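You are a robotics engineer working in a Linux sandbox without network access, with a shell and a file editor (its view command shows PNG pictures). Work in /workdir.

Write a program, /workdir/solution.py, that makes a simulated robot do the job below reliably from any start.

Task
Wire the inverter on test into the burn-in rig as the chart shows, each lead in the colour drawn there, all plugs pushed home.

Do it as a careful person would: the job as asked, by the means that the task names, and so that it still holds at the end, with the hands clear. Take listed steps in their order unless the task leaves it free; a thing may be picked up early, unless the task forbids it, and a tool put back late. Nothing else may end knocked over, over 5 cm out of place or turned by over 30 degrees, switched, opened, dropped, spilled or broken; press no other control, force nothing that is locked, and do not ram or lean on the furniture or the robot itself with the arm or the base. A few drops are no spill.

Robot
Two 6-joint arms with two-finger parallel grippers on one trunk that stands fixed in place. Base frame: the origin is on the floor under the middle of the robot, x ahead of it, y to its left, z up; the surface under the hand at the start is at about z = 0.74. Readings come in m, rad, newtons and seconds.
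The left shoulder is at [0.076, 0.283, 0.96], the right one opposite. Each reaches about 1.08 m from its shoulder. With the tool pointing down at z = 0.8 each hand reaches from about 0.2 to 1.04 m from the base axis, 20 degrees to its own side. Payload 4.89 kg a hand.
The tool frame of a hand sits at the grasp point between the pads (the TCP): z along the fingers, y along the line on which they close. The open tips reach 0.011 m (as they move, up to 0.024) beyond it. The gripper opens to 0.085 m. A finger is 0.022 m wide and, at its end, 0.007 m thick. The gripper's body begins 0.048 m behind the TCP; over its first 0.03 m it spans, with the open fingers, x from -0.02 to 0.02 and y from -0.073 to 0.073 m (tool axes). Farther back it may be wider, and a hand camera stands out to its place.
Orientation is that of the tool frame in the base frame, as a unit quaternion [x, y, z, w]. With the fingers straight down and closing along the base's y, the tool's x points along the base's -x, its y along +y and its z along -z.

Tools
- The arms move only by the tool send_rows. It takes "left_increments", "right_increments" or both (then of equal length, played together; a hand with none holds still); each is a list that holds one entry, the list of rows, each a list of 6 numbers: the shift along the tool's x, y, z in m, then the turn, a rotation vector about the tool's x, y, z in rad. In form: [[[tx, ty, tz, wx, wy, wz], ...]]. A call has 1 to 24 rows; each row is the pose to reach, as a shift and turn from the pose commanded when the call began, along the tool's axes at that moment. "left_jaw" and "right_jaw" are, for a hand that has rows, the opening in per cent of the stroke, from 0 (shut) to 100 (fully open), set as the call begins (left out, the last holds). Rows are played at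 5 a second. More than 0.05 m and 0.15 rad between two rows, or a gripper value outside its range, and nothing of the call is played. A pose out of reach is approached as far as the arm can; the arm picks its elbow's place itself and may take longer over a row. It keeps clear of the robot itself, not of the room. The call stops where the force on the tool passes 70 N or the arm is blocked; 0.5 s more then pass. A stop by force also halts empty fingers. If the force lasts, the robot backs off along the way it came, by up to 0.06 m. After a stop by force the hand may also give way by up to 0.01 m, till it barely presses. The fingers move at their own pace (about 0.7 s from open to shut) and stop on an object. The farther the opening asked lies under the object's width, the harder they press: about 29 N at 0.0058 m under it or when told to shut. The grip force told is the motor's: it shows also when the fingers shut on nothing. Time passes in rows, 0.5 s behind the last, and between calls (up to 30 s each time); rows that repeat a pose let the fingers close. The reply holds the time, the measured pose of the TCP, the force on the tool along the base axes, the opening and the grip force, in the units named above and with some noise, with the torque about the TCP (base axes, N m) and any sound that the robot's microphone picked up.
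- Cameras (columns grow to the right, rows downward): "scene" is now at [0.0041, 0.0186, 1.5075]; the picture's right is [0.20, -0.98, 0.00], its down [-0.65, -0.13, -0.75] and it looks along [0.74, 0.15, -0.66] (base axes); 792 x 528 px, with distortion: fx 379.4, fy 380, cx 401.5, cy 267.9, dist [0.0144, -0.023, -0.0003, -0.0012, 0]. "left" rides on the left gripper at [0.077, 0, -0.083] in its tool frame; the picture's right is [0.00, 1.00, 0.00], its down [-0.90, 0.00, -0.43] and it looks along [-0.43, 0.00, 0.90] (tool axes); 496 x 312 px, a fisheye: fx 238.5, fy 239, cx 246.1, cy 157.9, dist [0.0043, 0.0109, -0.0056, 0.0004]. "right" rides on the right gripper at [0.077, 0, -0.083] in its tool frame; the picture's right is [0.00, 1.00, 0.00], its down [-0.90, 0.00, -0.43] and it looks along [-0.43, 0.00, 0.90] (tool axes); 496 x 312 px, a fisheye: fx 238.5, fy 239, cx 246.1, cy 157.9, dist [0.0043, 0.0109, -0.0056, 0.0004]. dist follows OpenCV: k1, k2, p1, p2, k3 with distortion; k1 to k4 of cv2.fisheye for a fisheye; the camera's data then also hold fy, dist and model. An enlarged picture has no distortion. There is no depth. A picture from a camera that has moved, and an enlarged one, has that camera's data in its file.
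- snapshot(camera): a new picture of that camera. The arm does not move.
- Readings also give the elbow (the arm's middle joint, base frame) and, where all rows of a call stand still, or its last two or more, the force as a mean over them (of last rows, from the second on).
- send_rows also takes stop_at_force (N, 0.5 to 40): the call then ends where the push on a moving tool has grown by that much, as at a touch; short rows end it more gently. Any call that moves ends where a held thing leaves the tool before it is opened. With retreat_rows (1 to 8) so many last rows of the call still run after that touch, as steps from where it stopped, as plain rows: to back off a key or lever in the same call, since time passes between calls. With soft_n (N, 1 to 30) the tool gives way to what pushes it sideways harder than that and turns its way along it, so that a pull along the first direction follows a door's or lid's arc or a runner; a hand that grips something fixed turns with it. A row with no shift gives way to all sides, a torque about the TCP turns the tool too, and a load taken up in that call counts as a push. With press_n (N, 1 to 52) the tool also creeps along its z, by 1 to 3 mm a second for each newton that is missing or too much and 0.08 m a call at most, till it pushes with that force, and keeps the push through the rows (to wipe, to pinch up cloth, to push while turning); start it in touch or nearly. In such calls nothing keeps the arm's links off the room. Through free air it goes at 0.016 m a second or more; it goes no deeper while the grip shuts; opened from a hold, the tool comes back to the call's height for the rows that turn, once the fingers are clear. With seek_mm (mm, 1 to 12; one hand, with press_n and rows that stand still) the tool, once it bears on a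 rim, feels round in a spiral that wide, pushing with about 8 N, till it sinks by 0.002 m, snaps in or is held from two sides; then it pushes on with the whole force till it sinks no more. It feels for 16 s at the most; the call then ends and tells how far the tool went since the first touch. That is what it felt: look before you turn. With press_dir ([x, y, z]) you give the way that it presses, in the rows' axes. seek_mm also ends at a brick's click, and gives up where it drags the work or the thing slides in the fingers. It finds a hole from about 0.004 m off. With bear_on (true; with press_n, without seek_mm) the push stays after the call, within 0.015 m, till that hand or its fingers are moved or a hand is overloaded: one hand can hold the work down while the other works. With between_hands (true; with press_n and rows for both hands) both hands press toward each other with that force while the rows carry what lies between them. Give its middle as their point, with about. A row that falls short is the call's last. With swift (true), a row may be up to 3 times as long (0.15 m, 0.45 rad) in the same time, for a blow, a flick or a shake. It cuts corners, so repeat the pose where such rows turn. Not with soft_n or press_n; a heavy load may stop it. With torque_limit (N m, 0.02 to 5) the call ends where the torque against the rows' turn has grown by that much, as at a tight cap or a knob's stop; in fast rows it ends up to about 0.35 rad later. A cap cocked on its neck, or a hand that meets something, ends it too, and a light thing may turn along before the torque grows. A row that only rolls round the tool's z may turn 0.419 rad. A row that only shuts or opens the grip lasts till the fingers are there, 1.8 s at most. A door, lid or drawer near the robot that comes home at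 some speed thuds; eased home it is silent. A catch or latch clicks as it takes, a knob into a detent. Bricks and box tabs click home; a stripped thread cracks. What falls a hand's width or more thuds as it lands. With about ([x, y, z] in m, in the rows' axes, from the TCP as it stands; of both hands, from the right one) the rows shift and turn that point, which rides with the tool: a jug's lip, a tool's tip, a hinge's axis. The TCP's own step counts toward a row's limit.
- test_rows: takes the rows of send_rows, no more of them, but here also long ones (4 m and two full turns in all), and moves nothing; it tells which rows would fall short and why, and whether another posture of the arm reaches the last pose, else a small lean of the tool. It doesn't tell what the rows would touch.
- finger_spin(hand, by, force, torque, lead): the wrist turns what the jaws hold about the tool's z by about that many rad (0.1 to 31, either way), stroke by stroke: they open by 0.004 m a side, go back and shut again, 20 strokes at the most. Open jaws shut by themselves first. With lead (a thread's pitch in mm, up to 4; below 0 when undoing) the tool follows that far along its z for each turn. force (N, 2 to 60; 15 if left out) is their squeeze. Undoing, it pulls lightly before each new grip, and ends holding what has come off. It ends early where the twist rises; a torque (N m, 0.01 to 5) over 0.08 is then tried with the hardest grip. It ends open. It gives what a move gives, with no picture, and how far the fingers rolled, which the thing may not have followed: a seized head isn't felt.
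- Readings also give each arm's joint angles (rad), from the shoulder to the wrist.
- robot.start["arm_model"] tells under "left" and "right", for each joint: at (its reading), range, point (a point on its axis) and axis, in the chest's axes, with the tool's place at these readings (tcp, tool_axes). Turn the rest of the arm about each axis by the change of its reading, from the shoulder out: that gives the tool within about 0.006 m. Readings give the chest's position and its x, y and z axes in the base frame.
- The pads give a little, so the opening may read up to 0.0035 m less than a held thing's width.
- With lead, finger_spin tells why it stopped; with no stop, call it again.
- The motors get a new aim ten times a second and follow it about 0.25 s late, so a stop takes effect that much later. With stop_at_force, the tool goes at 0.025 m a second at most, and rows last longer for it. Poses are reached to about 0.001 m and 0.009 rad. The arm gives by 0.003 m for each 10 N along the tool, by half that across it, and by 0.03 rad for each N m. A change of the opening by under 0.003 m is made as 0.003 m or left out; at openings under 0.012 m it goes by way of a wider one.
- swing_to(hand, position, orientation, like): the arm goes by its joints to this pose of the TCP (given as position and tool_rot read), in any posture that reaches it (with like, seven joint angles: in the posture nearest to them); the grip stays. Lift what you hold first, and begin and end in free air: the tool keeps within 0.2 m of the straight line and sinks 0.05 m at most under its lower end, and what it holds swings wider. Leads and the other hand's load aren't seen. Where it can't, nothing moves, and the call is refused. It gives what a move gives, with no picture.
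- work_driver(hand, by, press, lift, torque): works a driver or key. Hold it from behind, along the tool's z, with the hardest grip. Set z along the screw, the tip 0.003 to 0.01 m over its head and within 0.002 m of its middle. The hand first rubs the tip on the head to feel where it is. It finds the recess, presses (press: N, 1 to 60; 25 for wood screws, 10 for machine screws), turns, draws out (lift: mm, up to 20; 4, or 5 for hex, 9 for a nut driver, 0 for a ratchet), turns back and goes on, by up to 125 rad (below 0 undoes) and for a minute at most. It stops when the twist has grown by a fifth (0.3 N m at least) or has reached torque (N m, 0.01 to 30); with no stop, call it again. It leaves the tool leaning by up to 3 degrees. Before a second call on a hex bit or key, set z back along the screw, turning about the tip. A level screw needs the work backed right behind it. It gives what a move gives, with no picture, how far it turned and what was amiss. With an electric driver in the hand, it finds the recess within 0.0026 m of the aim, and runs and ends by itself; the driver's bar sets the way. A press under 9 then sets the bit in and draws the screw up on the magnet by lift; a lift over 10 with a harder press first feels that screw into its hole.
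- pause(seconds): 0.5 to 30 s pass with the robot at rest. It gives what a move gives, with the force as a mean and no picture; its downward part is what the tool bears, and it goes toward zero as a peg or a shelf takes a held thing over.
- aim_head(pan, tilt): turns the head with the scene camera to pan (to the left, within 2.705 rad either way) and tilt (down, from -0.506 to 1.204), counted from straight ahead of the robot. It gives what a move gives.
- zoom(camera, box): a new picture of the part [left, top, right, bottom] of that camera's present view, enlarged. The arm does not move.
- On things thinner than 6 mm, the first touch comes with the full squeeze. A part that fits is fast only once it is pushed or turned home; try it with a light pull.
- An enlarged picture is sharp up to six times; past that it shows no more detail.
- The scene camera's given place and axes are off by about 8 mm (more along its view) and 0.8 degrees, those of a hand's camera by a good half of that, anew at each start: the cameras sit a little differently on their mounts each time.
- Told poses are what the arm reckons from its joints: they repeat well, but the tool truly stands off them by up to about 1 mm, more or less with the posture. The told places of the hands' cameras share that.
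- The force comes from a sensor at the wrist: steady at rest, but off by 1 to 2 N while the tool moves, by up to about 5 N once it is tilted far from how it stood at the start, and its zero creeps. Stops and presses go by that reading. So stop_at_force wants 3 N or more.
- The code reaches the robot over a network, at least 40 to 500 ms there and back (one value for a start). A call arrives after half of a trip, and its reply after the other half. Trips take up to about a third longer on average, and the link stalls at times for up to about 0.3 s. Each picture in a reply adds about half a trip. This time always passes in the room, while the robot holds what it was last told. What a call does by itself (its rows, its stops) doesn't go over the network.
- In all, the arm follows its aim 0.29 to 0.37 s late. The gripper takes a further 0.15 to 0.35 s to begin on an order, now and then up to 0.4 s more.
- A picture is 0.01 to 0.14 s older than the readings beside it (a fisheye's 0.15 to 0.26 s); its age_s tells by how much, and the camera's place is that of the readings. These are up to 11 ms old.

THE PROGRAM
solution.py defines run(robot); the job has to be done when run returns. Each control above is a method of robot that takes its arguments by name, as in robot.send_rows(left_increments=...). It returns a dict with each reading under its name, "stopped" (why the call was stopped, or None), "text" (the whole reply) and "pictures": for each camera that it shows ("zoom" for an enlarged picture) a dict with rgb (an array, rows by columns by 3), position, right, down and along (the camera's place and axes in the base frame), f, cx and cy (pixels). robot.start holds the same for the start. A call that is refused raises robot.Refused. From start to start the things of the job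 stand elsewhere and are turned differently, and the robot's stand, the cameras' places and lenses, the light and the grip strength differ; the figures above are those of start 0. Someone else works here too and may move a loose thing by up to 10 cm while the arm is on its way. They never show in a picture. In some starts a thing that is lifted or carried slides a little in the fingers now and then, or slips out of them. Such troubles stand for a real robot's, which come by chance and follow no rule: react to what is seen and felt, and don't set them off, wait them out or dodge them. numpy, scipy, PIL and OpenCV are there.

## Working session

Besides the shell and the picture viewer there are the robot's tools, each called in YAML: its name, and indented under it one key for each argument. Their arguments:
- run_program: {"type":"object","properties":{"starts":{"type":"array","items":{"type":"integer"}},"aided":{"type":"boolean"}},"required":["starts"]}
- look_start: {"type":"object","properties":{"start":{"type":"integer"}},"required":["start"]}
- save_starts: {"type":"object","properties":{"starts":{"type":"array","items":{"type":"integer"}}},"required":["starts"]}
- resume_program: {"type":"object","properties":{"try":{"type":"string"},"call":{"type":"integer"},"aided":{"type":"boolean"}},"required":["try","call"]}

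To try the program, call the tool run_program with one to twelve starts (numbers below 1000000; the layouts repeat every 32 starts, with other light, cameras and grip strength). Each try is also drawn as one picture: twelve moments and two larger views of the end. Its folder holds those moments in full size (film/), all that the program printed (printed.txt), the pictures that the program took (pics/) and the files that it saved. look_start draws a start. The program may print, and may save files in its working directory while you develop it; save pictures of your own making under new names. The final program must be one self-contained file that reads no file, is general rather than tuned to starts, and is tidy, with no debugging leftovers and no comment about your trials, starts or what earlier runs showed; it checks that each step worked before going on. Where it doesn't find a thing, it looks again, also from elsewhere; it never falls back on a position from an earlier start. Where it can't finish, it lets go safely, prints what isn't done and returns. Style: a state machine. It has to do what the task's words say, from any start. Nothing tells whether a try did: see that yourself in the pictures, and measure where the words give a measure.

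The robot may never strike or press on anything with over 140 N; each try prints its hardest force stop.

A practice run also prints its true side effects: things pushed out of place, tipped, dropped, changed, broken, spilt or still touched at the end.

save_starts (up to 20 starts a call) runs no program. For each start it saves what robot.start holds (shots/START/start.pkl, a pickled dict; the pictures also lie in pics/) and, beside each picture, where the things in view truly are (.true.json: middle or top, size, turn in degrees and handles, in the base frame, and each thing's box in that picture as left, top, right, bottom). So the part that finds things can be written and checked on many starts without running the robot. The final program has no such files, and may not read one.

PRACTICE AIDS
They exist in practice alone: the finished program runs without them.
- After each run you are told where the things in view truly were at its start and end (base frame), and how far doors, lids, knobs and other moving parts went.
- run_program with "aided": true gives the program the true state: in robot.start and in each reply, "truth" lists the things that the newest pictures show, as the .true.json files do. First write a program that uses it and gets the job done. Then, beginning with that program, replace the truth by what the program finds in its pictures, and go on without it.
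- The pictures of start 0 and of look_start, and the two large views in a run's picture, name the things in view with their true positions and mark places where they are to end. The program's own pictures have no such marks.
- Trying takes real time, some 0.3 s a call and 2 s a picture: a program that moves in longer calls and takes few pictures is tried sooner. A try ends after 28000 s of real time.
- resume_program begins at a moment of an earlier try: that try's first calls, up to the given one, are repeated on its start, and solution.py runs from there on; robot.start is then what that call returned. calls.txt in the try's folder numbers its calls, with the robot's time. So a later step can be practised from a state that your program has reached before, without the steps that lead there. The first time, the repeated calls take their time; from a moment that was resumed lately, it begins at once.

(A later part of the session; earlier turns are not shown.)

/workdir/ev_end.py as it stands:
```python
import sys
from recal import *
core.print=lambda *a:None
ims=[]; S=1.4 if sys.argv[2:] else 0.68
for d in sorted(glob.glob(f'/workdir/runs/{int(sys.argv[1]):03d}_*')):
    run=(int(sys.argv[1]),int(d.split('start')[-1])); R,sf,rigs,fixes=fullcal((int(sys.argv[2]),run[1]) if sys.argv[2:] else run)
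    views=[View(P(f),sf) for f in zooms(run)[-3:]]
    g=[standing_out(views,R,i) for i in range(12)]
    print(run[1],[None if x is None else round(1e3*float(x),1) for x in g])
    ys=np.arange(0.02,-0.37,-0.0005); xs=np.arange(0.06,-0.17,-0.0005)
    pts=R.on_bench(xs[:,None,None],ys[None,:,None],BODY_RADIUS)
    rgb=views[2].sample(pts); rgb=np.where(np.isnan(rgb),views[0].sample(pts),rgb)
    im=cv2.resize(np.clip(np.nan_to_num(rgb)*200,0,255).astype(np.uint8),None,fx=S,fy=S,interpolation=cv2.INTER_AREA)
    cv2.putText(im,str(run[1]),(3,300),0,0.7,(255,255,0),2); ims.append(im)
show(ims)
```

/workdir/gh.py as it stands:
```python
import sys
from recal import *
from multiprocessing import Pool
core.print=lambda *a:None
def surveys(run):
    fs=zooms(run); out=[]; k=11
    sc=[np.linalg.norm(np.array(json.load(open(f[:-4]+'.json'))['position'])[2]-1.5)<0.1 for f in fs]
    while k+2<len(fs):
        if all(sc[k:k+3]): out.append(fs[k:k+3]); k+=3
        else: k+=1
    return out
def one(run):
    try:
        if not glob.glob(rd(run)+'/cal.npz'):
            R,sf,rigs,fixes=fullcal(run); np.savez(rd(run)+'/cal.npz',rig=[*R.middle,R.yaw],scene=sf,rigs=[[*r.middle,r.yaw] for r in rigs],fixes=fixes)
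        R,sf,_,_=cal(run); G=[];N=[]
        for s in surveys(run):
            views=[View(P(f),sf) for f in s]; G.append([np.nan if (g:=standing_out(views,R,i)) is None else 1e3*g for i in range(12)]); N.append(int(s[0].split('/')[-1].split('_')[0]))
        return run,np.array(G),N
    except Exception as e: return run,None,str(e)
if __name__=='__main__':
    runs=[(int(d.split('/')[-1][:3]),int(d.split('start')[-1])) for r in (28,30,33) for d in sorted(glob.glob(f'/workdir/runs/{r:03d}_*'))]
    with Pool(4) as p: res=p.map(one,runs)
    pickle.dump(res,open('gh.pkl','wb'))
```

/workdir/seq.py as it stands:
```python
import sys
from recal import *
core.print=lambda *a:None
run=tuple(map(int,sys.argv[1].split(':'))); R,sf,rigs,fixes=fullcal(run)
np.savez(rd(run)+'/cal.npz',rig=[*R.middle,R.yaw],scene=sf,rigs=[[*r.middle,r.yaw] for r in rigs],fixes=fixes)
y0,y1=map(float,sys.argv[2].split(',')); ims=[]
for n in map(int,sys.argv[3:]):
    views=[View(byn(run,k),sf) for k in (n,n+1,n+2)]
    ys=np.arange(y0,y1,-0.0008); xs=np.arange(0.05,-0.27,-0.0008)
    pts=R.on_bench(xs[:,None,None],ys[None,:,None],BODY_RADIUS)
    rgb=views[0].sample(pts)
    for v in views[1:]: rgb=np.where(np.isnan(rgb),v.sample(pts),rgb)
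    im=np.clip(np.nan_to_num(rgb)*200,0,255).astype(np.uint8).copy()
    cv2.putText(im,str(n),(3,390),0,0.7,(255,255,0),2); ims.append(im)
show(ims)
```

run_program:
  starts: [155,129,130,132,137,138,140,144,147,149,152,158]

```text
start 155: the program ran to its end; ended at 1237 s after 467 calls; force stops 0; side effects: none; picture: runs/036_start155/film.png
truly, at the start (base frame, m): red test lead middle [0.613, 0.361, 0.743]; red banana plug middle [0.727, 0.374, 0.746], turned -100.0 degrees; red banana plug middle [0.717, 0.311, 0.746], turned -100.0 degrees; black test lead middle [0.566, 0.226, 0.743]; black banana plug middle [0.676, 0.258, 0.746], turned -90.0 degrees; black banana plug middle [0.676, 0.194, 0.746], turned -90.0 degrees; red test lead middle [0.601, 0.071, 0.743]; red banana plug middle [0.685, 0.15, 0.746], turned -63.0 degrees; red banana plug middle [0.714, 0.093, 0.746], turned -63.0 degrees; brown test lead middle [0.583, -0.201, 0.743]; brown banana plug middle [0.663, -0.119, 0.746], turned -60.0 degrees; brown banana plug middle [0.694, -0.174, 0.746], turned -60.0 degrees; blue test lead middle [0.632, -0.029, 0.743]; blue banana plug middle [0.737, 0.017, 0.746], turned -83.0 degrees; blue banana plug middle [0.745, -0.047, 0.746], turned -83.0 degrees; green test lead middle [0.554, -0.274, 0.744]
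truly, at the end (base frame, m): red test lead middle [0.666, 0.304, 0.761]; red banana plug middle [0.771, 0.374, 0.782], turned -90.0 degrees; red banana plug middle [0.771, 0.233, 0.782], turned -90.0 degrees; black test lead middle [0.675, 0.216, 0.76]; black banana plug middle [0.771, 0.324, 0.782], turned -90.0 degrees; black banana plug middle [0.771, 0.111, 0.782], turned -90.0 degrees; red test lead middle [0.664, 0.125, 0.761]; red banana plug middle [0.771, 0.185, 0.782], turned -90.0 degrees; red banana plug middle [0.771, 0.065, 0.782], turned -90.0 degrees; brown test lead middle [0.67, -0.097, 0.762]; brown banana plug middle [0.771, -0.001, 0.782], turned -90.0 degrees; brown banana plug middle [0.771, -0.171, 0.782], turned -90.0 degrees; blue test lead middle [0.671, -0.121, 0.764]; blue banana plug middle [0.771, -0.047, 0.782], turned -90.0 degrees; blue banana plug middle [0.771, -0.221, 0.782], turned -90.0 degrees; green test lead middle [0.668, -0.183, 0.766]
inverter N: no room to grip the plug, drawing it clear
supply -: no room to grip the plug, drawing it clear
inverter DC-: no room to grip the plug, drawing it clear
All six leads are in.

start 129: the program ran to its end; ended at 1208 s after 453 calls; force stops 0; side effects: none; picture: runs/036_start129/film.png
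truly, at the start (base frame, m): red test lead middle [0.688, 0.351, 0.743]; red banana plug middle [0.798, 0.384, 0.746], turned -89.0 degrees; red banana plug middle [0.799, 0.32, 0.746], turned -89.0 degrees; black test lead middle [0.648, 0.227, 0.743]; black banana plug middle [0.762, 0.237, 0.746], turned -101.0 degrees; black banana plug middle [0.75, 0.175, 0.746], turned -101.0 degrees; red test lead middle [0.654, 0.021, 0.743]; red banana plug middle [0.745, 0.09, 0.746], turned -69.0 degrees; red banana plug middle [0.768, 0.031, 0.746], turned -69.0 degrees; brown test lead middle [0.687, -0.139, 0.743]; brown banana plug middle [0.8, -0.124, 0.746], turned -99.0 degrees; brown banana plug middle [0.791, -0.187, 0.746], turned -99.0 degrees; blue test lead middle [0.745, -0.027, 0.744]; blue banana plug middle [0.846, 0.032, 0.746], turned -81.0 degrees; blue banana plug middle [0.855, -0.031, 0.746], turned -81.0 degrees; green test lead middle [0.684, -0.291, 0.743]
truly, at the end (base frame, m): red test lead middle [0.766, 0.252, 0.761]; red banana plug middle [0.871, 0.324, 0.782], turned -90.0 degrees; red banana plug middle [0.871, 0.183, 0.782], turned -90.0 degrees; black test lead middle [0.774, 0.167, 0.764]; black banana plug middle [0.871, 0.274, 0.782], turned -90.0 degrees; black banana plug middle [0.871, 0.061, 0.782], turned -90.0 degrees; red test lead middle [0.764, 0.074, 0.761]; red banana plug middle [0.871, 0.135, 0.782], turned -90.0 degrees; red banana plug middle [0.871, 0.015, 0.782], turned -90.0 degrees; brown test lead middle [0.772, -0.136, 0.756]; brown banana plug middle [0.871, -0.051, 0.782], turned -90.0 degrees; brown banana plug middle [0.871, -0.221, 0.782], turned -90.0 degrees; blue test lead middle [0.795, -0.197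, 0.771]; blue banana plug middle [0.871, -0.097, 0.782], turned -90.0 degrees; blue banana plug middle [0.871, -0.271, 0.782], turned 89.0 degrees; green test lead middle [0.769, -0.234, 0.762]
load N: no room to grip the plug, drawing it clear
inverter L: the plug is not quite home
supply +: the plug is not quite home
All six leads are in.

start 130: the program ran to its end; ended at 1184 s after 458 calls; force stops 0; side effects: none; picture: runs/036_start130/film.png
truly, at the start (base frame, m): red test lead middle [0.565, 0.265, 0.743]; red banana plug middle [0.667, 0.317, 0.746], turned -79.0 degrees; red banana plug middle [0.679, 0.254, 0.746], turned -79.0 degrees; black test lead middle [0.619, 0.126, 0.743]; black banana plug middle [0.721, 0.177, 0.746], turned -80.0 degrees; black banana plug middle [0.733, 0.114, 0.746], turned -80.0 degrees; red test lead middle [0.611, -0.011, 0.743]; red banana plug middle [0.718, 0.031, 0.746], turned -85.0 degrees; red banana plug middle [0.724, -0.033, 0.746], turned -85.0 degrees; brown test lead middle [0.616, -0.192, 0.743]; brown banana plug middle [0.733, -0.201, 0.746], turned -118.0 degrees; brown banana plug middle [0.703, -0.257, 0.746], turned -118.0 degrees; blue test lead middle [0.569, -0.105, 0.743]; blue banana plug middle [0.682, -0.085, 0.746], turned -96.0 degrees; blue banana plug middle [0.676, -0.149, 0.746], turned -96.0 degrees; green test lead middle [0.613, -0.371, 0.743]
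truly, at the end (base frame, m): red test lead middle [0.666, 0.204, 0.761]; red banana plug middle [0.771, 0.274, 0.782], turned -90.0 degrees; red banana plug middle [0.771, 0.133, 0.782], turned -90.0 degrees; black test lead middle [0.674, 0.118, 0.764]; black banana plug middle [0.771, 0.224, 0.782], turned -90.0 degrees; black banana plug middle [0.771, 0.011, 0.782], turned -90.0 degrees; red test lead middle [0.665, 0.026, 0.76]; red banana plug middle [0.771, 0.085, 0.782], turned -90.0 degrees; red banana plug middle [0.771, -0.035, 0.782], turned -90.0 degrees; brown test lead middle [0.669, -0.194, 0.761]; brown banana plug middle [0.771, -0.101, 0.782], turned -90.0 degrees; brown banana plug middle [0.771, -0.271, 0.782], turned -90.0 degrees; blue test lead middle [0.668, -0.235, 0.765]; blue banana plug middle [0.771, -0.147, 0.782], turned -90.0 degrees; blue banana plug middle [0.771, -0.321, 0.782], turned -90.0 degrees; green test lead middle [0.669, -0.282, 0.762]
load N: no room to grip the plug, drawing it clear
load N: no room to grip the plug, drawing it clear
load N: no room to grip the plug, drawing it clear
All six leads are in.

start 132: the program ran to its end; ended at 1185 s after 456 calls; force stops 0; side effects: none; picture: runs/036_start132/film.png
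truly, at the start (base frame, m): red test lead middle [0.619, 0.316, 0.743]; red banana plug middle [0.733, 0.327, 0.746], turned -101.0 degrees; red banana plug middle [0.721, 0.264, 0.746], turned -101.0 degrees; black test lead middle [0.547, 0.102, 0.744]; black banana plug middle [0.651, 0.148, 0.746], turned -86.0 degrees; black banana plug middle [0.661, 0.086, 0.746], turned -82.0 degrees; red test lead middle [0.587, 0.023, 0.744]; red banana plug middle [0.706, 0.04, 0.746], turned -94.0 degrees; red banana plug middle [0.686, -0.02, 0.746], turned -94.0 degrees; brown test lead middle [0.511, -0.162, 0.745]; brown banana plug middle [0.624, -0.122, 0.746], turned -86.0 degrees; brown banana plug middle [0.617, -0.187, 0.746], turned -84.0 degrees; blue test lead middle [0.643, -0.102, 0.743]; blue banana plug middle [0.756, -0.122, 0.746], turned -116.0 degrees; blue banana plug middle [0.728, -0.179, 0.746], turned -116.0 degrees; green test lead middle [0.557, -0.249, 0.744]
truly, at the end (base frame, m): red test lead middle [0.665, 0.202, 0.761]; red banana plug middle [0.771, 0.274, 0.782], turned -90.0 degrees; red banana plug middle [0.771, 0.133, 0.782], turned -90.0 degrees; black test lead middle [0.673, 0.119, 0.765]; black banana plug middle [0.77, 0.224, 0.782], turned -90.0 degrees; black banana plug middle [0.771, 0.011, 0.782], turned -90.0 degrees; red test lead middle [0.665, 0.028, 0.761]; red banana plug middle [0.771, 0.085, 0.782], turned -90.0 degrees; red banana plug middle [0.771, -0.035, 0.782], turned -90.0 degrees; brown test lead middle [0.668, -0.186, 0.762]; brown banana plug middle [0.771, -0.101, 0.782], turned -90.0 degrees; brown banana plug middle [0.771, -0.271, 0.782], turned -90.0 degrees; blue test lead middle [0.669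, -0.234, 0.761]; blue banana plug middle [0.771, -0.147, 0.782], turned -90.0 degrees; blue banana plug middle [0.771, -0.321, 0.782], turned -90.0 degrees; green test lead middle [0.67, -0.282, 0.76]
inverter N: no room to grip the plug, drawing it clear
load EARTH: no room to grip the plug, drawing it clear
load L: no room to grip the plug, drawing it clear
All six leads are in.

start 137: the program ran to its end; ended at 1153 s after 424 calls; force stops 0; side effects: none; picture: runs/036_start137/film.png
truly, at the start (base frame, m): red test lead middle [0.602, 0.253, 0.743]; red banana plug middle [0.715, 0.237, 0.746], turned -114.0 degrees; red banana plug middle [0.689, 0.179, 0.746], turned -114.0 degrees; black test lead middle [0.634, 0.048, 0.743]; black banana plug middle [0.729, 0.112, 0.746], turned -72.0 degrees; black banana plug middle [0.749, 0.051, 0.746], turned -72.0 degrees; red test lead middle [0.683, -0.048, 0.743]; red banana plug middle [0.797, -0.03, 0.746], turned -97.0 degrees; red banana plug middle [0.788, -0.093, 0.746], turned -97.0 degrees; brown test lead middle [0.654, -0.345, 0.743]; brown banana plug middle [0.743, -0.273, 0.746], turned -67.0 degrees; brown banana plug middle [0.768, -0.332, 0.746], turned -67.0 degrees; blue test lead middle [0.668, -0.192, 0.743]; blue banana plug middle [0.774, -0.148, 0.746], turned -84.0 degrees; blue banana plug middle [0.781, -0.211, 0.746], turned -84.0 degrees; green test lead middle [0.664, -0.492, 0.743]
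truly, at the end (base frame, m): red test lead middle [0.716, 0.154, 0.761]; red banana plug middle [0.821, 0.224, 0.782], turned -90.0 degrees; red banana plug middle [0.821, 0.083, 0.782], turned -90.0 degrees; black test lead middle [0.724, 0.068, 0.763]; black banana plug middle [0.821, 0.174, 0.782], turned -90.0 degrees; black banana plug middle [0.821, -0.039, 0.782], turned -90.0 degrees; red test lead middle [0.714, -0.027, 0.761]; red banana plug middle [0.821, 0.035, 0.782], turned -90.0 degrees; red banana plug middle [0.821, -0.085, 0.782], turned -90.0 degrees; brown test lead middle [0.721, -0.25, 0.761]; brown banana plug middle [0.821, -0.151, 0.782], turned -90.0 degrees; brown banana plug middle [0.821, -0.321, 0.782], turned -90.0 degrees; blue test lead middle [0.72, -0.273, 0.762]; blue banana plug middle [0.821, -0.197, 0.782], turned -90.0 degrees; blue banana plug middle [0.821, -0.371, 0.782], turned -90.0 degrees; green test lead middle [0.718, -0.331, 0.764]
load EARTH: no room to grip the plug, drawing it clear
All six leads are in.

start 138: the program ran to its end; ended at 1064 s after 428 calls; force stops 0; side effects: none; picture: runs/036_start138/film.png
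truly, at the start (base frame, m): red test lead middle [0.488, 0.299, 0.74]; red banana plug middle [0.597, 0.333, 0.746], turned -89.0 degrees; red banana plug middle [0.599, 0.27, 0.746], turned -89.0 degrees; black test lead middle [0.546, 0.127, 0.743]; black banana plug middle [0.63, 0.205, 0.746], turned -63.0 degrees; black banana plug middle [0.658, 0.148, 0.746], turned -63.0 degrees; red test lead middle [0.622, 0.033, 0.744]; red banana plug middle [0.739, 0.086, 0.746], turned -76.0 degrees; red banana plug middle [0.72, 0.025, 0.746], turned -74.0 degrees; brown test lead middle [0.579, -0.126, 0.745]; brown banana plug middle [0.689, -0.158, 0.746], turned -118.0 degrees; brown banana plug middle [0.655, -0.21, 0.746], turned -124.0 degrees; blue test lead middle [0.618, -0.059, 0.744]; blue banana plug middle [0.709, -0.028, 0.746], turned -94.0 degrees; blue banana plug middle [0.745, -0.085, 0.746], turned -91.0 degrees; green test lead middle [0.627, -0.39, 0.743]
truly, at the end (base frame, m): red test lead middle [0.666, 0.252, 0.761]; red banana plug middle [0.771, 0.324, 0.782], turned -90.0 degrees; red banana plug middle [0.771, 0.183, 0.782], turned -90.0 degrees; black test lead middle [0.674, 0.167, 0.763]; black banana plug middle [0.771, 0.274, 0.782], turned -90.0 degrees; black banana plug middle [0.771, 0.061, 0.782], turned -90.0 degrees; red test lead middle [0.665, 0.072, 0.761]; red banana plug middle [0.771, 0.135, 0.782], turned -90.0 degrees; red banana plug middle [0.771, 0.015, 0.782], turned -90.0 degrees; brown test lead middle [0.671, -0.15, 0.762]; brown banana plug middle [0.771, -0.051, 0.782], turned -90.0 degrees; brown banana plug middle [0.771, -0.221, 0.782], turned -90.0 degrees; blue test lead middle [0.67, -0.174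, 0.763]; blue banana plug middle [0.771, -0.097, 0.782], turned -90.0 degrees; blue banana plug middle [0.771, -0.271, 0.782], turned -90.0 degrees; green test lead middle [0.668, -0.231, 0.766]
load EARTH: no room to grip the plug, drawing it clear
All six leads are in.

start 140: the program ran to its end; ended at 1169 s after 444 calls; force stops 0; side effects: none; picture: runs/036_start140/film.png
truly, at the start (base frame, m): red test lead middle [0.608, 0.269, 0.745]; red banana plug middle [0.685, 0.354, 0.746], turned -58.0 degrees; red banana plug middle [0.718, 0.301, 0.746], turned -63.0 degrees; black test lead middle [0.637, 0.216, 0.743]; black banana plug middle [0.75, 0.229, 0.746], turned -98.0 degrees; black banana plug middle [0.741, 0.166, 0.746], turned -99.0 degrees; red test lead middle [0.631, 0.055, 0.743]; red banana plug middle [0.741, 0.088, 0.746], turned -89.0 degrees; red banana plug middle [0.742, 0.024, 0.746], turned -89.0 degrees; brown test lead middle [0.615, -0.204, 0.743]; brown banana plug middle [0.716, -0.15, 0.746], turned -78.0 degrees; brown banana plug middle [0.729, -0.213, 0.746], turned -78.0 degrees; blue test lead middle [0.674, -0.105, 0.743]; blue banana plug middle [0.772, -0.046, 0.746], turned -75.0 degrees; blue banana plug middle [0.789, -0.107, 0.746], turned -75.0 degrees; green test lead middle [0.622, -0.337, 0.743]
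truly, at the end (base frame, m): red test lead middle [0.716, 0.252, 0.761]; red banana plug middle [0.821, 0.324, 0.782], turned -90.0 degrees; red banana plug middle [0.821, 0.183, 0.782], turned -90.0 degrees; black test lead middle [0.724, 0.168, 0.764]; black banana plug middle [0.821, 0.274, 0.782], turned -90.0 degrees; black banana plug middle [0.821, 0.061, 0.782], turned -90.0 degrees; red test lead middle [0.714, 0.074, 0.761]; red banana plug middle [0.821, 0.135, 0.782], turned -90.0 degrees; red banana plug middle [0.821, 0.015, 0.782], turned -90.0 degrees; brown test lead middle [0.719, -0.145, 0.761]; brown banana plug middle [0.821, -0.051, 0.782], turned -90.0 degrees; brown banana plug middle [0.821, -0.221, 0.782], turned -90.0 degrees; blue test lead middle [0.723, -0.166, 0.765]; blue banana plug middle [0.821, -0.097, 0.782], turned -90.0 degrees; blue banana plug middle [0.821, -0.271, 0.782], turned -90.0 degrees; green test lead middle [0.718, -0.231, 0.765]
load N: no room to grip the plug, drawing it clear
load N: no room to grip the plug, drawing it clear
All six leads are in.

start 144: the program ran to its end; ended at 1247 s after 510 calls; force stops 0; side effects: none; picture: runs/036_start144/film.png
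truly, at the start (base frame, m): red test lead middle [0.566, 0.268, 0.743]; red banana plug middle [0.675, 0.302, 0.746], turned -89.0 degrees; red banana plug middle [0.677, 0.238, 0.746], turned -89.0 degrees; black test lead middle [0.614, 0.039, 0.744]; black banana plug middle [0.712, 0.082, 0.746], turned -85.0 degrees; black banana plug middle [0.734, 0.021, 0.746], turned -88.0 degrees; red test lead middle [0.607, 0.02, 0.743]; red banana plug middle [0.718, 0.051, 0.746], turned -90.0 degrees; red banana plug middle [0.716, -0.013, 0.746], turned -90.0 degrees; brown test lead middle [0.634, -0.171, 0.744]; brown banana plug middle [0.742, -0.21, 0.746], turned -126.0 degrees; brown banana plug middle [0.704, -0.261, 0.746], turned -127.0 degrees; blue test lead middle [0.641, -0.085, 0.743]; blue banana plug middle [0.755, -0.07, 0.746], turned -98.0 degrees; blue banana plug middle [0.744, -0.126, 0.746], turned -98.0 degrees; green test lead middle [0.599, -0.421, 0.743]
truly, at the end (base frame, m): red test lead middle [0.666, 0.202, 0.761]; red banana plug middle [0.771, 0.274, 0.782], turned -90.0 degrees; red banana plug middle [0.771, 0.133, 0.782], turned -90.0 degrees; black test lead middle [0.673, 0.118, 0.766]; black banana plug middle [0.771, 0.224, 0.782], turned -90.0 degrees; black banana plug middle [0.771, 0.011, 0.782], turned -90.0 degrees; red test lead middle [0.664, 0.024, 0.761]; red banana plug middle [0.771, 0.085, 0.782], turned -91.0 degrees; red banana plug middle [0.771, -0.035, 0.782], turned -90.0 degrees; brown test lead middle [0.669, -0.187, 0.762]; brown banana plug middle [0.771, -0.101, 0.782], turned -90.0 degrees; brown banana plug middle [0.771, -0.271, 0.782], turned -90.0 degrees; blue test lead middle [0.684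, -0.196, 0.767]; blue banana plug middle [0.771, -0.147, 0.782], turned -90.0 degrees; blue banana plug middle [0.771, -0.321, 0.782], turned -90.0 degrees; green test lead middle [0.669, -0.282, 0.762]
inverter N: no room to grip the plug, drawing it clear
inverter L: no room to grip the plug, drawing it clear
inverter L: a cable hangs on the hand
inverter L: a cable hangs on the hand
inverter L: a cable hangs on the hand
inverter L: a cable hangs on the hand
inverter N: the plug is not quite home
load L: no room to grip the plug, drawing it clear
load L: no room to grip the plug, drawing it clear
All six leads are in.

start 147: the program ran to its end; ended at 1362 s after 474 calls; force stops 0; side effects: none; picture: runs/036_start147/film.png
truly, at the start (base frame, m): red test lead middle [0.707, 0.336, 0.743]; red banana plug middle [0.821, 0.335, 0.746], turned -107.0 degrees; red banana plug middle [0.803, 0.274, 0.746], turned -107.0 degrees; black test lead middle [0.646, 0.149, 0.743]; black banana plug middle [0.748, 0.22, 0.746], turned -68.0 degrees; black banana plug middle [0.75, 0.154, 0.746], turned -66.0 degrees; red test lead middle [0.646, 0.075, 0.744]; red banana plug middle [0.758, 0.102, 0.746], turned -83.0 degrees; red banana plug middle [0.752, 0.071, 0.746], turned -82.0 degrees; brown test lead middle [0.73, -0.164, 0.743]; brown banana plug middle [0.844, -0.151, 0.746], turned -100.0 degrees; brown banana plug middle [0.833, -0.214, 0.746], turned -100.0 degrees; blue test lead middle [0.722, -0.016, 0.743]; blue banana plug middle [0.836, -0.004, 0.746], turned -97.0 degrees; blue banana plug middle [0.825, -0.067, 0.746], turned -101.0 degrees; green test lead middle [0.731, -0.282, 0.743]
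truly, at the end (base frame, m): red test lead middle [0.766, 0.254, 0.761]; red banana plug middle [0.871, 0.324, 0.782], turned -90.0 degrees; red banana plug middle [0.871, 0.183, 0.782], turned -90.0 degrees; black test lead middle [0.776, 0.167, 0.76]; black banana plug middle [0.871, 0.274, 0.782], turned -90.0 degrees; black banana plug middle [0.871, 0.061, 0.782], turned -90.0 degrees; red test lead middle [0.764, 0.075, 0.762]; red banana plug middle [0.871, 0.135, 0.782], turned -90.0 degrees; red banana plug middle [0.871, 0.015, 0.782], turned -90.0 degrees; brown test lead middle [0.771, -0.148, 0.761]; brown banana plug middle [0.871, -0.051, 0.782], turned -90.0 degrees; brown banana plug middle [0.871, -0.221, 0.782], turned -90.0 degrees; blue test lead middle [0.77, -0.173, 0.762]; blue banana plug middle [0.871, -0.097, 0.782], turned -90.0 degrees; blue banana plug middle [0.871, -0.271, 0.782], turned -90.0 degrees; green test lead middle [0.768, -0.233, 0.765]
inverter N: no room to grip the plug, drawing it clear
inverter EARTH: no room to grip the plug, drawing it clear
inverter DC+: the plug is not quite home
ammeter IN: no room to grip the plug, drawing it clear
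All six leads are in.

start 149: the program ran to its end; ended at 1318 s after 540 calls; force stops 0; side effects: none; picture: runs/036_start149/film.png
truly, at the start (base frame, m): red test lead middle [0.58, 0.232, 0.743]; red banana plug middle [0.685, 0.286, 0.746], turned -76.0 degrees; red banana plug middle [0.69, 0.226, 0.746], turned -78.0 degrees; black test lead middle [0.598, 0.14, 0.744]; black banana plug middle [0.712, 0.147, 0.746], turned -102.0 degrees; black banana plug middle [0.699, 0.087, 0.746], turned -103.0 degrees; red test lead middle [0.631, -0.01, 0.743]; red banana plug middle [0.735, 0.038, 0.746], turned -81.0 degrees; red banana plug middle [0.745, -0.025, 0.746], turned -81.0 degrees; brown test lead middle [0.518, -0.111, 0.742]; brown banana plug middle [0.632, -0.117, 0.746], turned -109.0 degrees; brown banana plug middle [0.611, -0.177, 0.746], turned -109.0 degrees; blue test lead middle [0.622, -0.218, 0.746]; blue banana plug middle [0.716, -0.155, 0.746], turned -71.0 degrees; blue banana plug middle [0.737, -0.216, 0.746], turned -71.0 degrees; green test lead middle [0.57, -0.378, 0.743]
truly, at the end (base frame, m): red test lead middle [0.666, 0.204, 0.761]; red banana plug middle [0.771, 0.274, 0.782], turned -90.0 degrees; red banana plug middle [0.771, 0.133, 0.782], turned -90.0 degrees; black test lead middle [0.674, 0.118, 0.764]; black banana plug middle [0.771, 0.224, 0.782], turned -90.0 degrees; black banana plug middle [0.771, 0.011, 0.782], turned -90.0 degrees; red test lead middle [0.664, 0.025, 0.761]; red banana plug middle [0.771, 0.085, 0.782], turned -90.0 degrees; red banana plug middle [0.771, -0.035, 0.782], turned -90.0 degrees; brown test lead middle [0.668, -0.186, 0.762]; brown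 banana plug middle [0.771, -0.101, 0.782], turned -90.0 degrees; brown banana plug middle [0.771, -0.271, 0.782], turned -90.0 degrees; blue test lead middle [0.669, -0.231, 0.762]; blue banana plug middle [0.771, -0.147, 0.782], turned -90.0 degrees; blue banana plug middle [0.771, -0.321, 0.782], turned -90.0 degrees; green test lead middle [0.668, -0.283, 0.765]
load L: no room to grip the plug, drawing it clear
inverter DC-: no room to grip the plug, drawing it clear
ammeter IN: no room to grip the plug, drawing it clear
ammeter IN: no room to grip the plug, drawing it clear
inverter EARTH: no room to grip the plug, drawing it clear
All six leads are in.

start 152: the program ran to its end; ended at 1199 s after 457 calls; force stops 0; side effects: none; picture: runs/036_start152/film.png
truly, at the start (base frame, m): red test lead middle [0.645, 0.204, 0.745]; red banana plug middle [0.732, 0.279, 0.746], turned -66.0 degrees; red banana plug middle [0.756, 0.223, 0.746], turned -63.0 degrees; black test lead middle [0.672, 0.145, 0.743]; black banana plug middle [0.784, 0.171, 0.746], turned -89.0 degrees; black banana plug middle [0.78, 0.107, 0.746], turned -94.0 degrees; red test lead middle [0.678, 0.027, 0.743]; red banana plug middle [0.792, 0.044, 0.746], turned -98.0 degrees; red banana plug middle [0.783, -0.019, 0.746], turned -98.0 degrees; brown test lead middle [0.697, -0.234, 0.744]; brown banana plug middle [0.803, -0.185, 0.746], turned -80.0 degrees; brown banana plug middle [0.809, -0.251, 0.746], turned -80.0 degrees; blue test lead middle [0.719, -0.104, 0.743]; blue banana plug middle [0.824, -0.059, 0.746], turned -83.0 degrees; blue banana plug middle [0.832, -0.123, 0.746], turned -83.0 degrees; green test lead middle [0.685,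 -0.322, 0.744]
truly, at the end (base frame, m): red test lead middle [0.766, 0.204, 0.761]; red banana plug middle [0.871, 0.274, 0.782], turned -90.0 degrees; red banana plug middle [0.871, 0.133, 0.782], turned -90.0 degrees; black test lead middle [0.774, 0.118, 0.764]; black banana plug middle [0.871, 0.224, 0.782], turned -90.0 degrees; black banana plug middle [0.871, 0.011, 0.782], turned -91.0 degrees; red test lead middle [0.765, 0.024, 0.761]; red banana plug middle [0.871, 0.085, 0.782], turned -90.0 degrees; red banana plug middle [0.871, -0.035, 0.782], turned -90.0 degrees; brown test lead middle [0.77, -0.18, 0.763]; brown banana plug middle [0.871, -0.101, 0.782], turned -90.0 degrees; brown banana plug middle [0.871, -0.271, 0.782], turned -90.0 degrees; blue test lead middle [0.777, -0.211, 0.764]; blue banana plug middle [0.871, -0.147, 0.782], turned -90.0 degrees; blue banana plug middle [0.871, -0.321, 0.782], turned -90.0 degrees; green test lead middle [0.77, -0.281, 0.761]
inverter N: no room to grip the plug, drawing it clear
ammeter IN: no room to grip the plug, drawing it clear
inverter EARTH: no room to grip the plug, drawing it clear
inverter EARTH: the fingers came down on something
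All six leads are in.

start 158: the program ran to its end; ended at 998 s after 408 calls; force stops 0; side effects: none; picture: runs/036_start158/film.png
truly, at the start (base frame, m): red test lead middle [0.69, 0.286, 0.743]; red banana plug middle [0.793, 0.335, 0.746], turned -81.0 degrees; red banana plug middle [0.804, 0.272, 0.746], turned -81.0 degrees; black test lead middle [0.637, 0.234, 0.744]; black banana plug middle [0.749, 0.217, 0.746], turned -112.0 degrees; black banana plug middle [0.723, 0.158, 0.746], turned -118.0 degrees; red test lead middle [0.732, 0.061, 0.743]; red banana plug middle [0.838, 0.104, 0.746], turned -84.0 degrees; red banana plug middle [0.845, 0.04, 0.746], turned -84.0 degrees; brown test lead middle [0.681, -0.207, 0.743]; brown banana plug middle [0.773, -0.139, 0.746], turned -70.0 degrees; brown banana plug middle [0.795, -0.199, 0.746], turned -70.0 degrees; blue test lead middle [0.71, -0.073, 0.743]; blue banana plug middle [0.804, -0.008, 0.746], turned -71.0 degrees; blue banana plug middle [0.824, -0.068, 0.746], turned -71.0 degrees; green test lead middle [0.722, -0.384, 0.743]
truly, at the end (base frame, m): red test lead middle [0.765, 0.254, 0.761]; red banana plug middle [0.871, 0.324, 0.782], turned -90.0 degrees; red banana plug middle [0.871, 0.183, 0.782], turned -90.0 degrees; black test lead middle [0.774, 0.168, 0.763]; black banana plug middle [0.871, 0.274, 0.782], turned -90.0 degrees; black banana plug middle [0.871, 0.061, 0.782], turned -90.0 degrees; red test lead middle [0.764, 0.074, 0.761]; red banana plug middle [0.871, 0.135, 0.782], turned -90.0 degrees; red banana plug middle [0.871, 0.015, 0.782], turned -90.0 degrees; brown test lead middle [0.77, -0.149, 0.761]; brown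 banana plug middle [0.871, -0.051, 0.782], turned -90.0 degrees; brown banana plug middle [0.871, -0.221, 0.782], turned -90.0 degrees; blue test lead middle [0.77, -0.173, 0.763]; blue banana plug middle [0.871, -0.097, 0.782], turned -90.0 degrees; blue banana plug middle [0.871, -0.271, 0.782], turned -90.0 degrees; green test lead middle [0.769, -0.233, 0.763]
All six leads are in.
```

```bash
cd /workdir && python ev_end.py 036 2>&1 | tail -12; python - <<'E'
from gh import *
for run in ((36,132),(36,144)):
    _,G,N=one(run); np.set_printoptions(precision=1); print(run); 
    for n,g in zip(N,G): print(n,g)
E
```

```text
129 [0.2, 0.6, 0.6, 1.3, 0.6, 0.5, 0.1, 0.4, 0.5, 0.2, 0.1, 0.2]
130 [0.2, 0.3, 0.2, 0.5, 0.1, 0.6, 0.3, 0.4, 0.3, 0.2, 0.3, 0.3]
132 [0.9, 0.7, 0.2, 0.3, -0.1, 0.5, 0.3, 0.5, 0.3, -0.1, 0.2, 0.3]
137 [0.5, 0.4, 1.0, 0.7, 0.7, 0.7, 1.1, 1.0, 0.8, 0.8, 0.7, 1.3]
138 [0.3, 0.2, 0.2, 0.2, 0.0, 0.3, 0.1, 0.3, 0.3, 0.1, 0.0, 0.3]
140 [1.3, 0.4, 0.5, 0.4, 0.2, 0.4, 1.3, 0.5, 0.4, 0.4, 0.5, 0.5]
144 [0.6, 0.2, 0.5, 0.8, 0.1, 0.3, 0.1, 0.4, 0.2, -0.1, 0.4, 0.2]
147 [0.3, 0.2, 1.3, 1.0, 0.3, 0.5, 0.4, 0.9, 1.2, 0.1, 0.2, 0.5]
149 [0.5, 0.4, 0.4, 0.2, 0.3, 0.4, 0.3, 0.2, 0.8, 0.3, 0.3, 0.3]
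152 [0.3, 0.2, 0.4, 0.5, 1.2, 0.9, 0.7, 0.9, 0.8, 0.8, 0.5, 0.9]
155 [0.1, 0.7, 0.2, 0.5, 0.3, 0.5, 0.2, 0.9, 1.1, 0.4, 0.4, 0.3]
158 [0.3, 0.2, 0.6, 0.6, 0.6, 0.8, 0.5, 0.6, 0.9, 0.5, 0.1, 0.4]
(36, 132)
49 [nan nan nan nan nan nan nan nan nan nan nan nan]
73 [nan nan nan nan nan nan nan nan nan nan nan nan]
110 [nan nan nan 0.1 nan nan nan nan nan nan nan nan]
145 [nan nan nan 0.1 nan 0.5 nan nan nan nan nan nan]
178 [nan nan nan 0.1 nan 0.5 nan nan nan nan 0.2 nan]
211 [nan nan nan 0.3 nan 0.5 nan 0.8 nan nan 0.2 nan]
244 [nan nan nan 0.3 nan 0.5 nan 0.6 0.1 nan 0.1 nan]
263 [nan nan nan 0.2 nan 0.5 nan 0.5 0.3 nan 0.1 nan]
297 [nan nan nan 0.3 nan 0.5 nan 0.6 0.3 nan 0.2 0.3]
328 [nan 0.2 nan 0.2 nan 0.5 nan 0.6 0.3 nan 0.2 0.3]
363 [ nan  0.7  nan  0.2 -0.5  0.4  nan  0.6  0.3  nan  0.2  0.3]
394 [ nan  0.7  0.3  0.1 -0.2  0.4  nan  0.6  0.3  nan  0.3  0.2]
424 [ 0.9  0.7  0.3  0.2 -0.1  0.5  nan  0.4  0.3  nan  0.2  0.3]
442 [ 0.9  0.7  0.2  0.3 -0.1  0.5  nan  0.5  0.3  nan  0.2  0.2]
473 [ 0.9  0.7  0.3  0.2 -0.1  0.5 -0.2  0.6  0.4  nan  0.2  0.3]
506 [ 0.9  0.7  0.2  0.3 -0.1  0.5  0.3  0.5  0.3 -0.1  0.2  0.3]
(36, 144)
47 [nan nan nan nan nan nan nan nan nan nan nan nan]
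88 [nan nan 0.2 nan nan nan nan nan nan nan nan nan]
124 [1.1 nan 0.5 nan nan nan nan nan nan nan nan nan]
159 [1.  nan 0.5 nan 0.3 nan nan nan nan nan nan nan]
192 [0.8 0.2 0.4 nan 0.3 nan nan nan nan nan nan nan]
227 [ 0.9  0.2  0.5  nan  0.3  nan  nan  nan  nan  nan -0.6  nan]
246 [0.8 0.3 0.5 nan 0.3 nan nan nan nan nan 0.  nan]
280 [ 0.8  0.2  0.3  nan  0.1  nan  nan -0.1  nan  nan  0.2  nan]
311 [ 1.   0.3  0.5  nan  0.3  nan  nan  0.5  nan  nan -0.1  nan]
343 [ 0.8  0.2  0.4  nan  0.3  0.1  nan  0.4  nan  nan -0.2  nan]
375 [ 0.8  0.3  0.4  0.9  0.4  0.4  nan  0.4  nan  nan -0.2  nan]
409 [ 0.8  0.3  0.5  0.9  0.3  0.5  nan  0.5 -0.2  nan -0.3  nan]
439 [ 0.7  0.2  0.5  0.9  0.2  0.4  nan  0.6  0.3  nan -0.2  0.1]
460 [ 0.8  0.3  0.4  1.   0.2  0.4  nan -0.   0.4  nan  0.4  0.1]
479 [0.8 0.3 0.5 1.1 0.4 0.5 nan 0.  0.4 nan 0.3 0.1]
512 [0.8 0.3 0.4 0.9 0.3 0.5 0.1 0.3 0.3 nan 0.5 0.2]
529 [0.8 0.2 0.5 1.  0.3 0.5 0.3 0.3 0.3 nan 0.3 0.3]
560 [ 0.6  0.2  0.5  0.8  0.1  0.3  0.1  0.4  0.2 -0.1  0.4  0.2]
```

View /workdir/v/a.png

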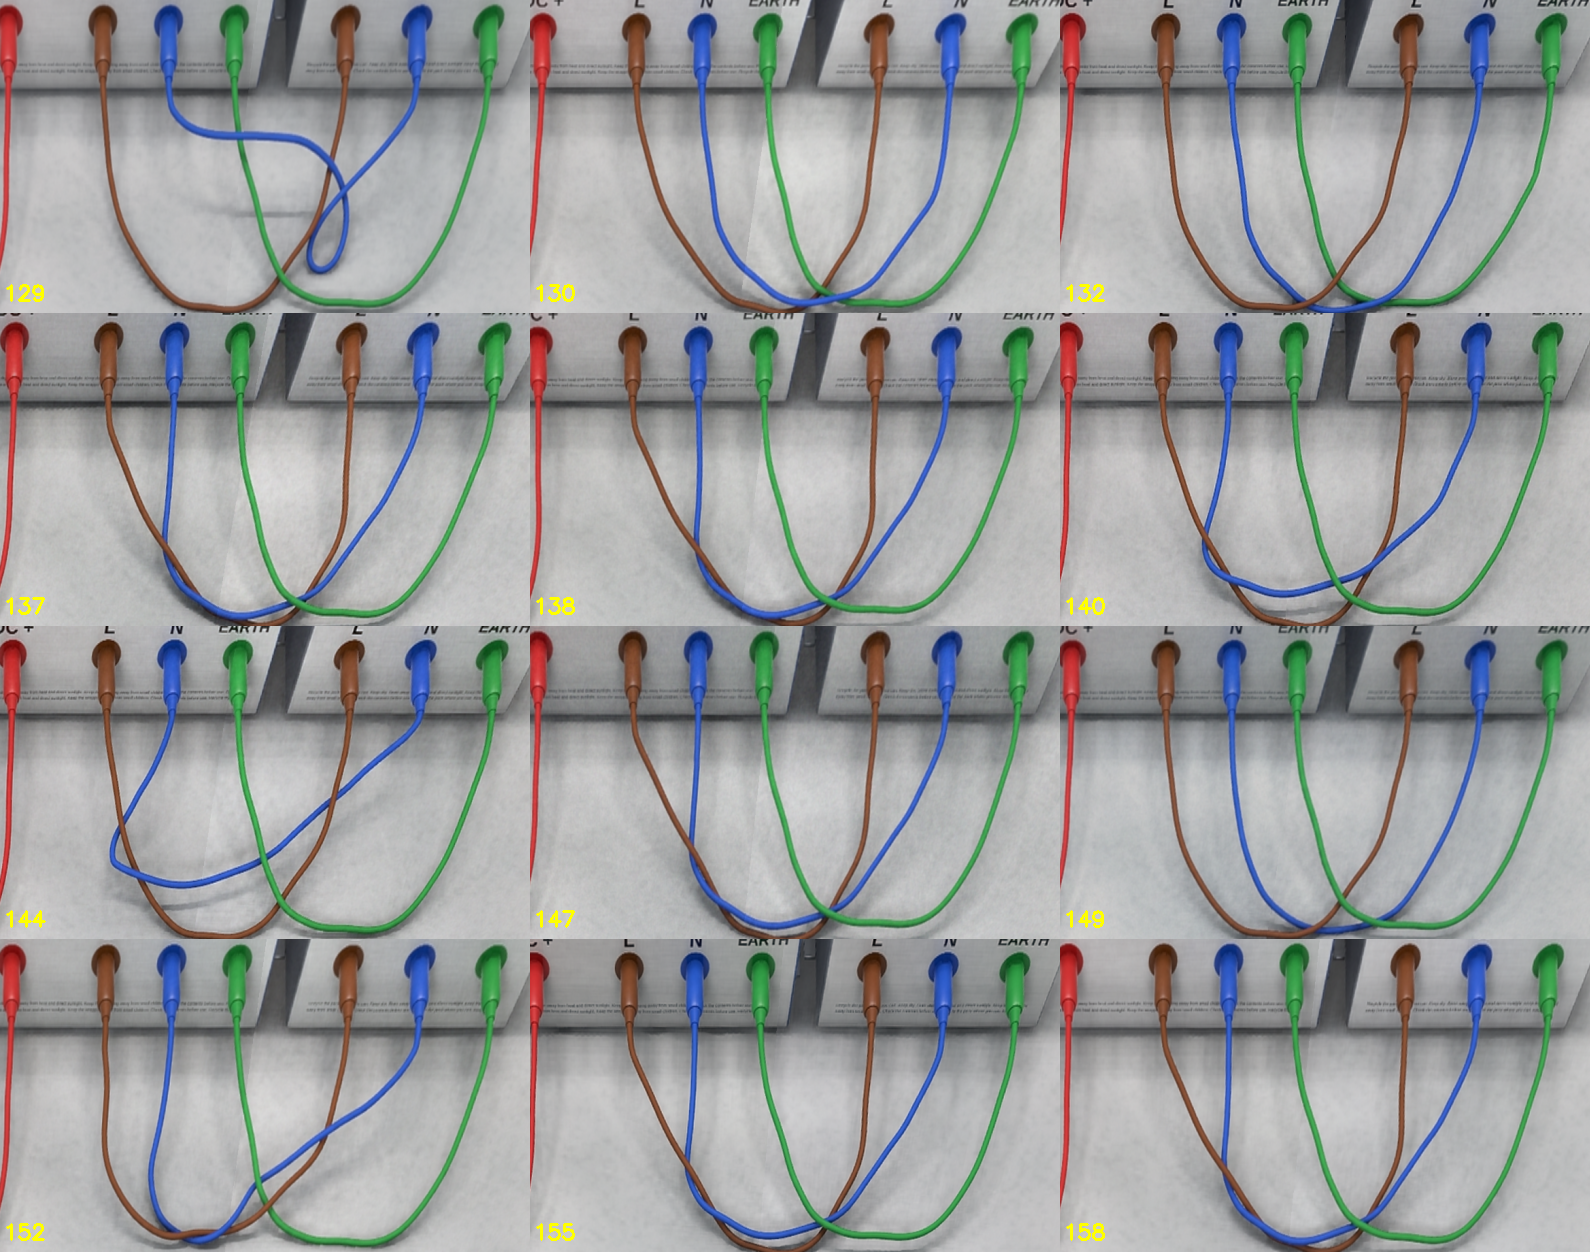

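```bash
cd /workdir && ls runs/036_start144/pics | grep png | cut -c1-3 | tr '\n' ' '; echo; awk '{printf "%s:%s:%s ", $1,int($2),substr($4,1,2)}' runs/036_start144/calls.txt | cut -c1-7000 | grep -o " 3[5-9][0-9]:[0-9]*:..\| 4[0-4][0-9]:[0-9]*:.." | tr -d '\n'; echo; ls runs/036_start144/film; python seq.py 36:144 0.12,-0.33 375 409 439 460 479 512 529 560
```

```text
000 000 000 005 006 010 013 017 020 025 030 033 037 040 045 047 048 049 053 056 064 088 089 090 094 097 105 124 125 126 130 133 140 159 160 161 164 167 174 192 193 194 197 200 207 227 228 229 233 236 246 247 248 252 255 262 280 281 282 285 288 311 312 313 316 319 325 343 344 345 348 351 357 375 376 377 381 384 390 409 410 411 414 417 424 439 440 441 460 461 462 466 469 479 480 481 484 488 495 512 513 514 517 520 529 530 531 534 537 544 560 561 562 
 350:845:se 351:846:se 352:848:se 353:849:se 354:850:se 355:851:se 356:852:se 357:855:se 358:856:se 359:858:se 360:859:se 361:866:se 362:886:se 363:886:zo 364:886:zo 365:886:zo 366:890:se 367:891:pa 368:891:zo 369:895:se 370:896:pa 371:896:zo 372:899:se 373:901:se 374:902:se 375:909:se 376:910:pa 377:910:zo 378:912:se 379:915:se 380:916:se 381:917:se 382:919:se 383:920:se 384:921:se 385:922:se 386:925:se 387:926:se 388:927:se 389:929:se 390:936:se 391:949:se 392:949:zo 393:949:zo 394:950:zo 395:955:se 396:957:se 397:959:se 398:960:se 399:961:se 400:963:se 401:964:se 402:965:se 403:967:se 404:968:se 405:970:se 406:972:se 407:973:se 408:974:se 409:976:se 410:983:se 411:1004:se 412:1004:zo 413:1004:zo 414:1004:zo 415:1008:se 416:1010:pa 417:1010:zo 418:1011:se 419:1012:pa 420:1012:zo 421:1015:se 422:1019:se 423:1020:se 424:1028:se 425:1029:se 426:1031:se 427:1033:se 428:1042:se 429:1054:se 430:1054:zo 431:1054:zo 432:1054:zo 433:1059:se 434:1060:pa 435:1060:zo 436:1063:se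 437:1064:pa 438:1064:zo 439:1068:se 440:1069:se 441:1072:se 442:1073:se 443:1081:se 444:1082:pa 445:1082:zo 446:1084:se 447:1085:se 448:1086:se 449:1089:se
00_0s.png
01_33s.png
02_69s.png
03_110s.png
04_178s.png
05_284s.png
06_360s.png
07_506s.png
08_734s.png
09_955s.png
10_1064s.png
11_1247s.png
```

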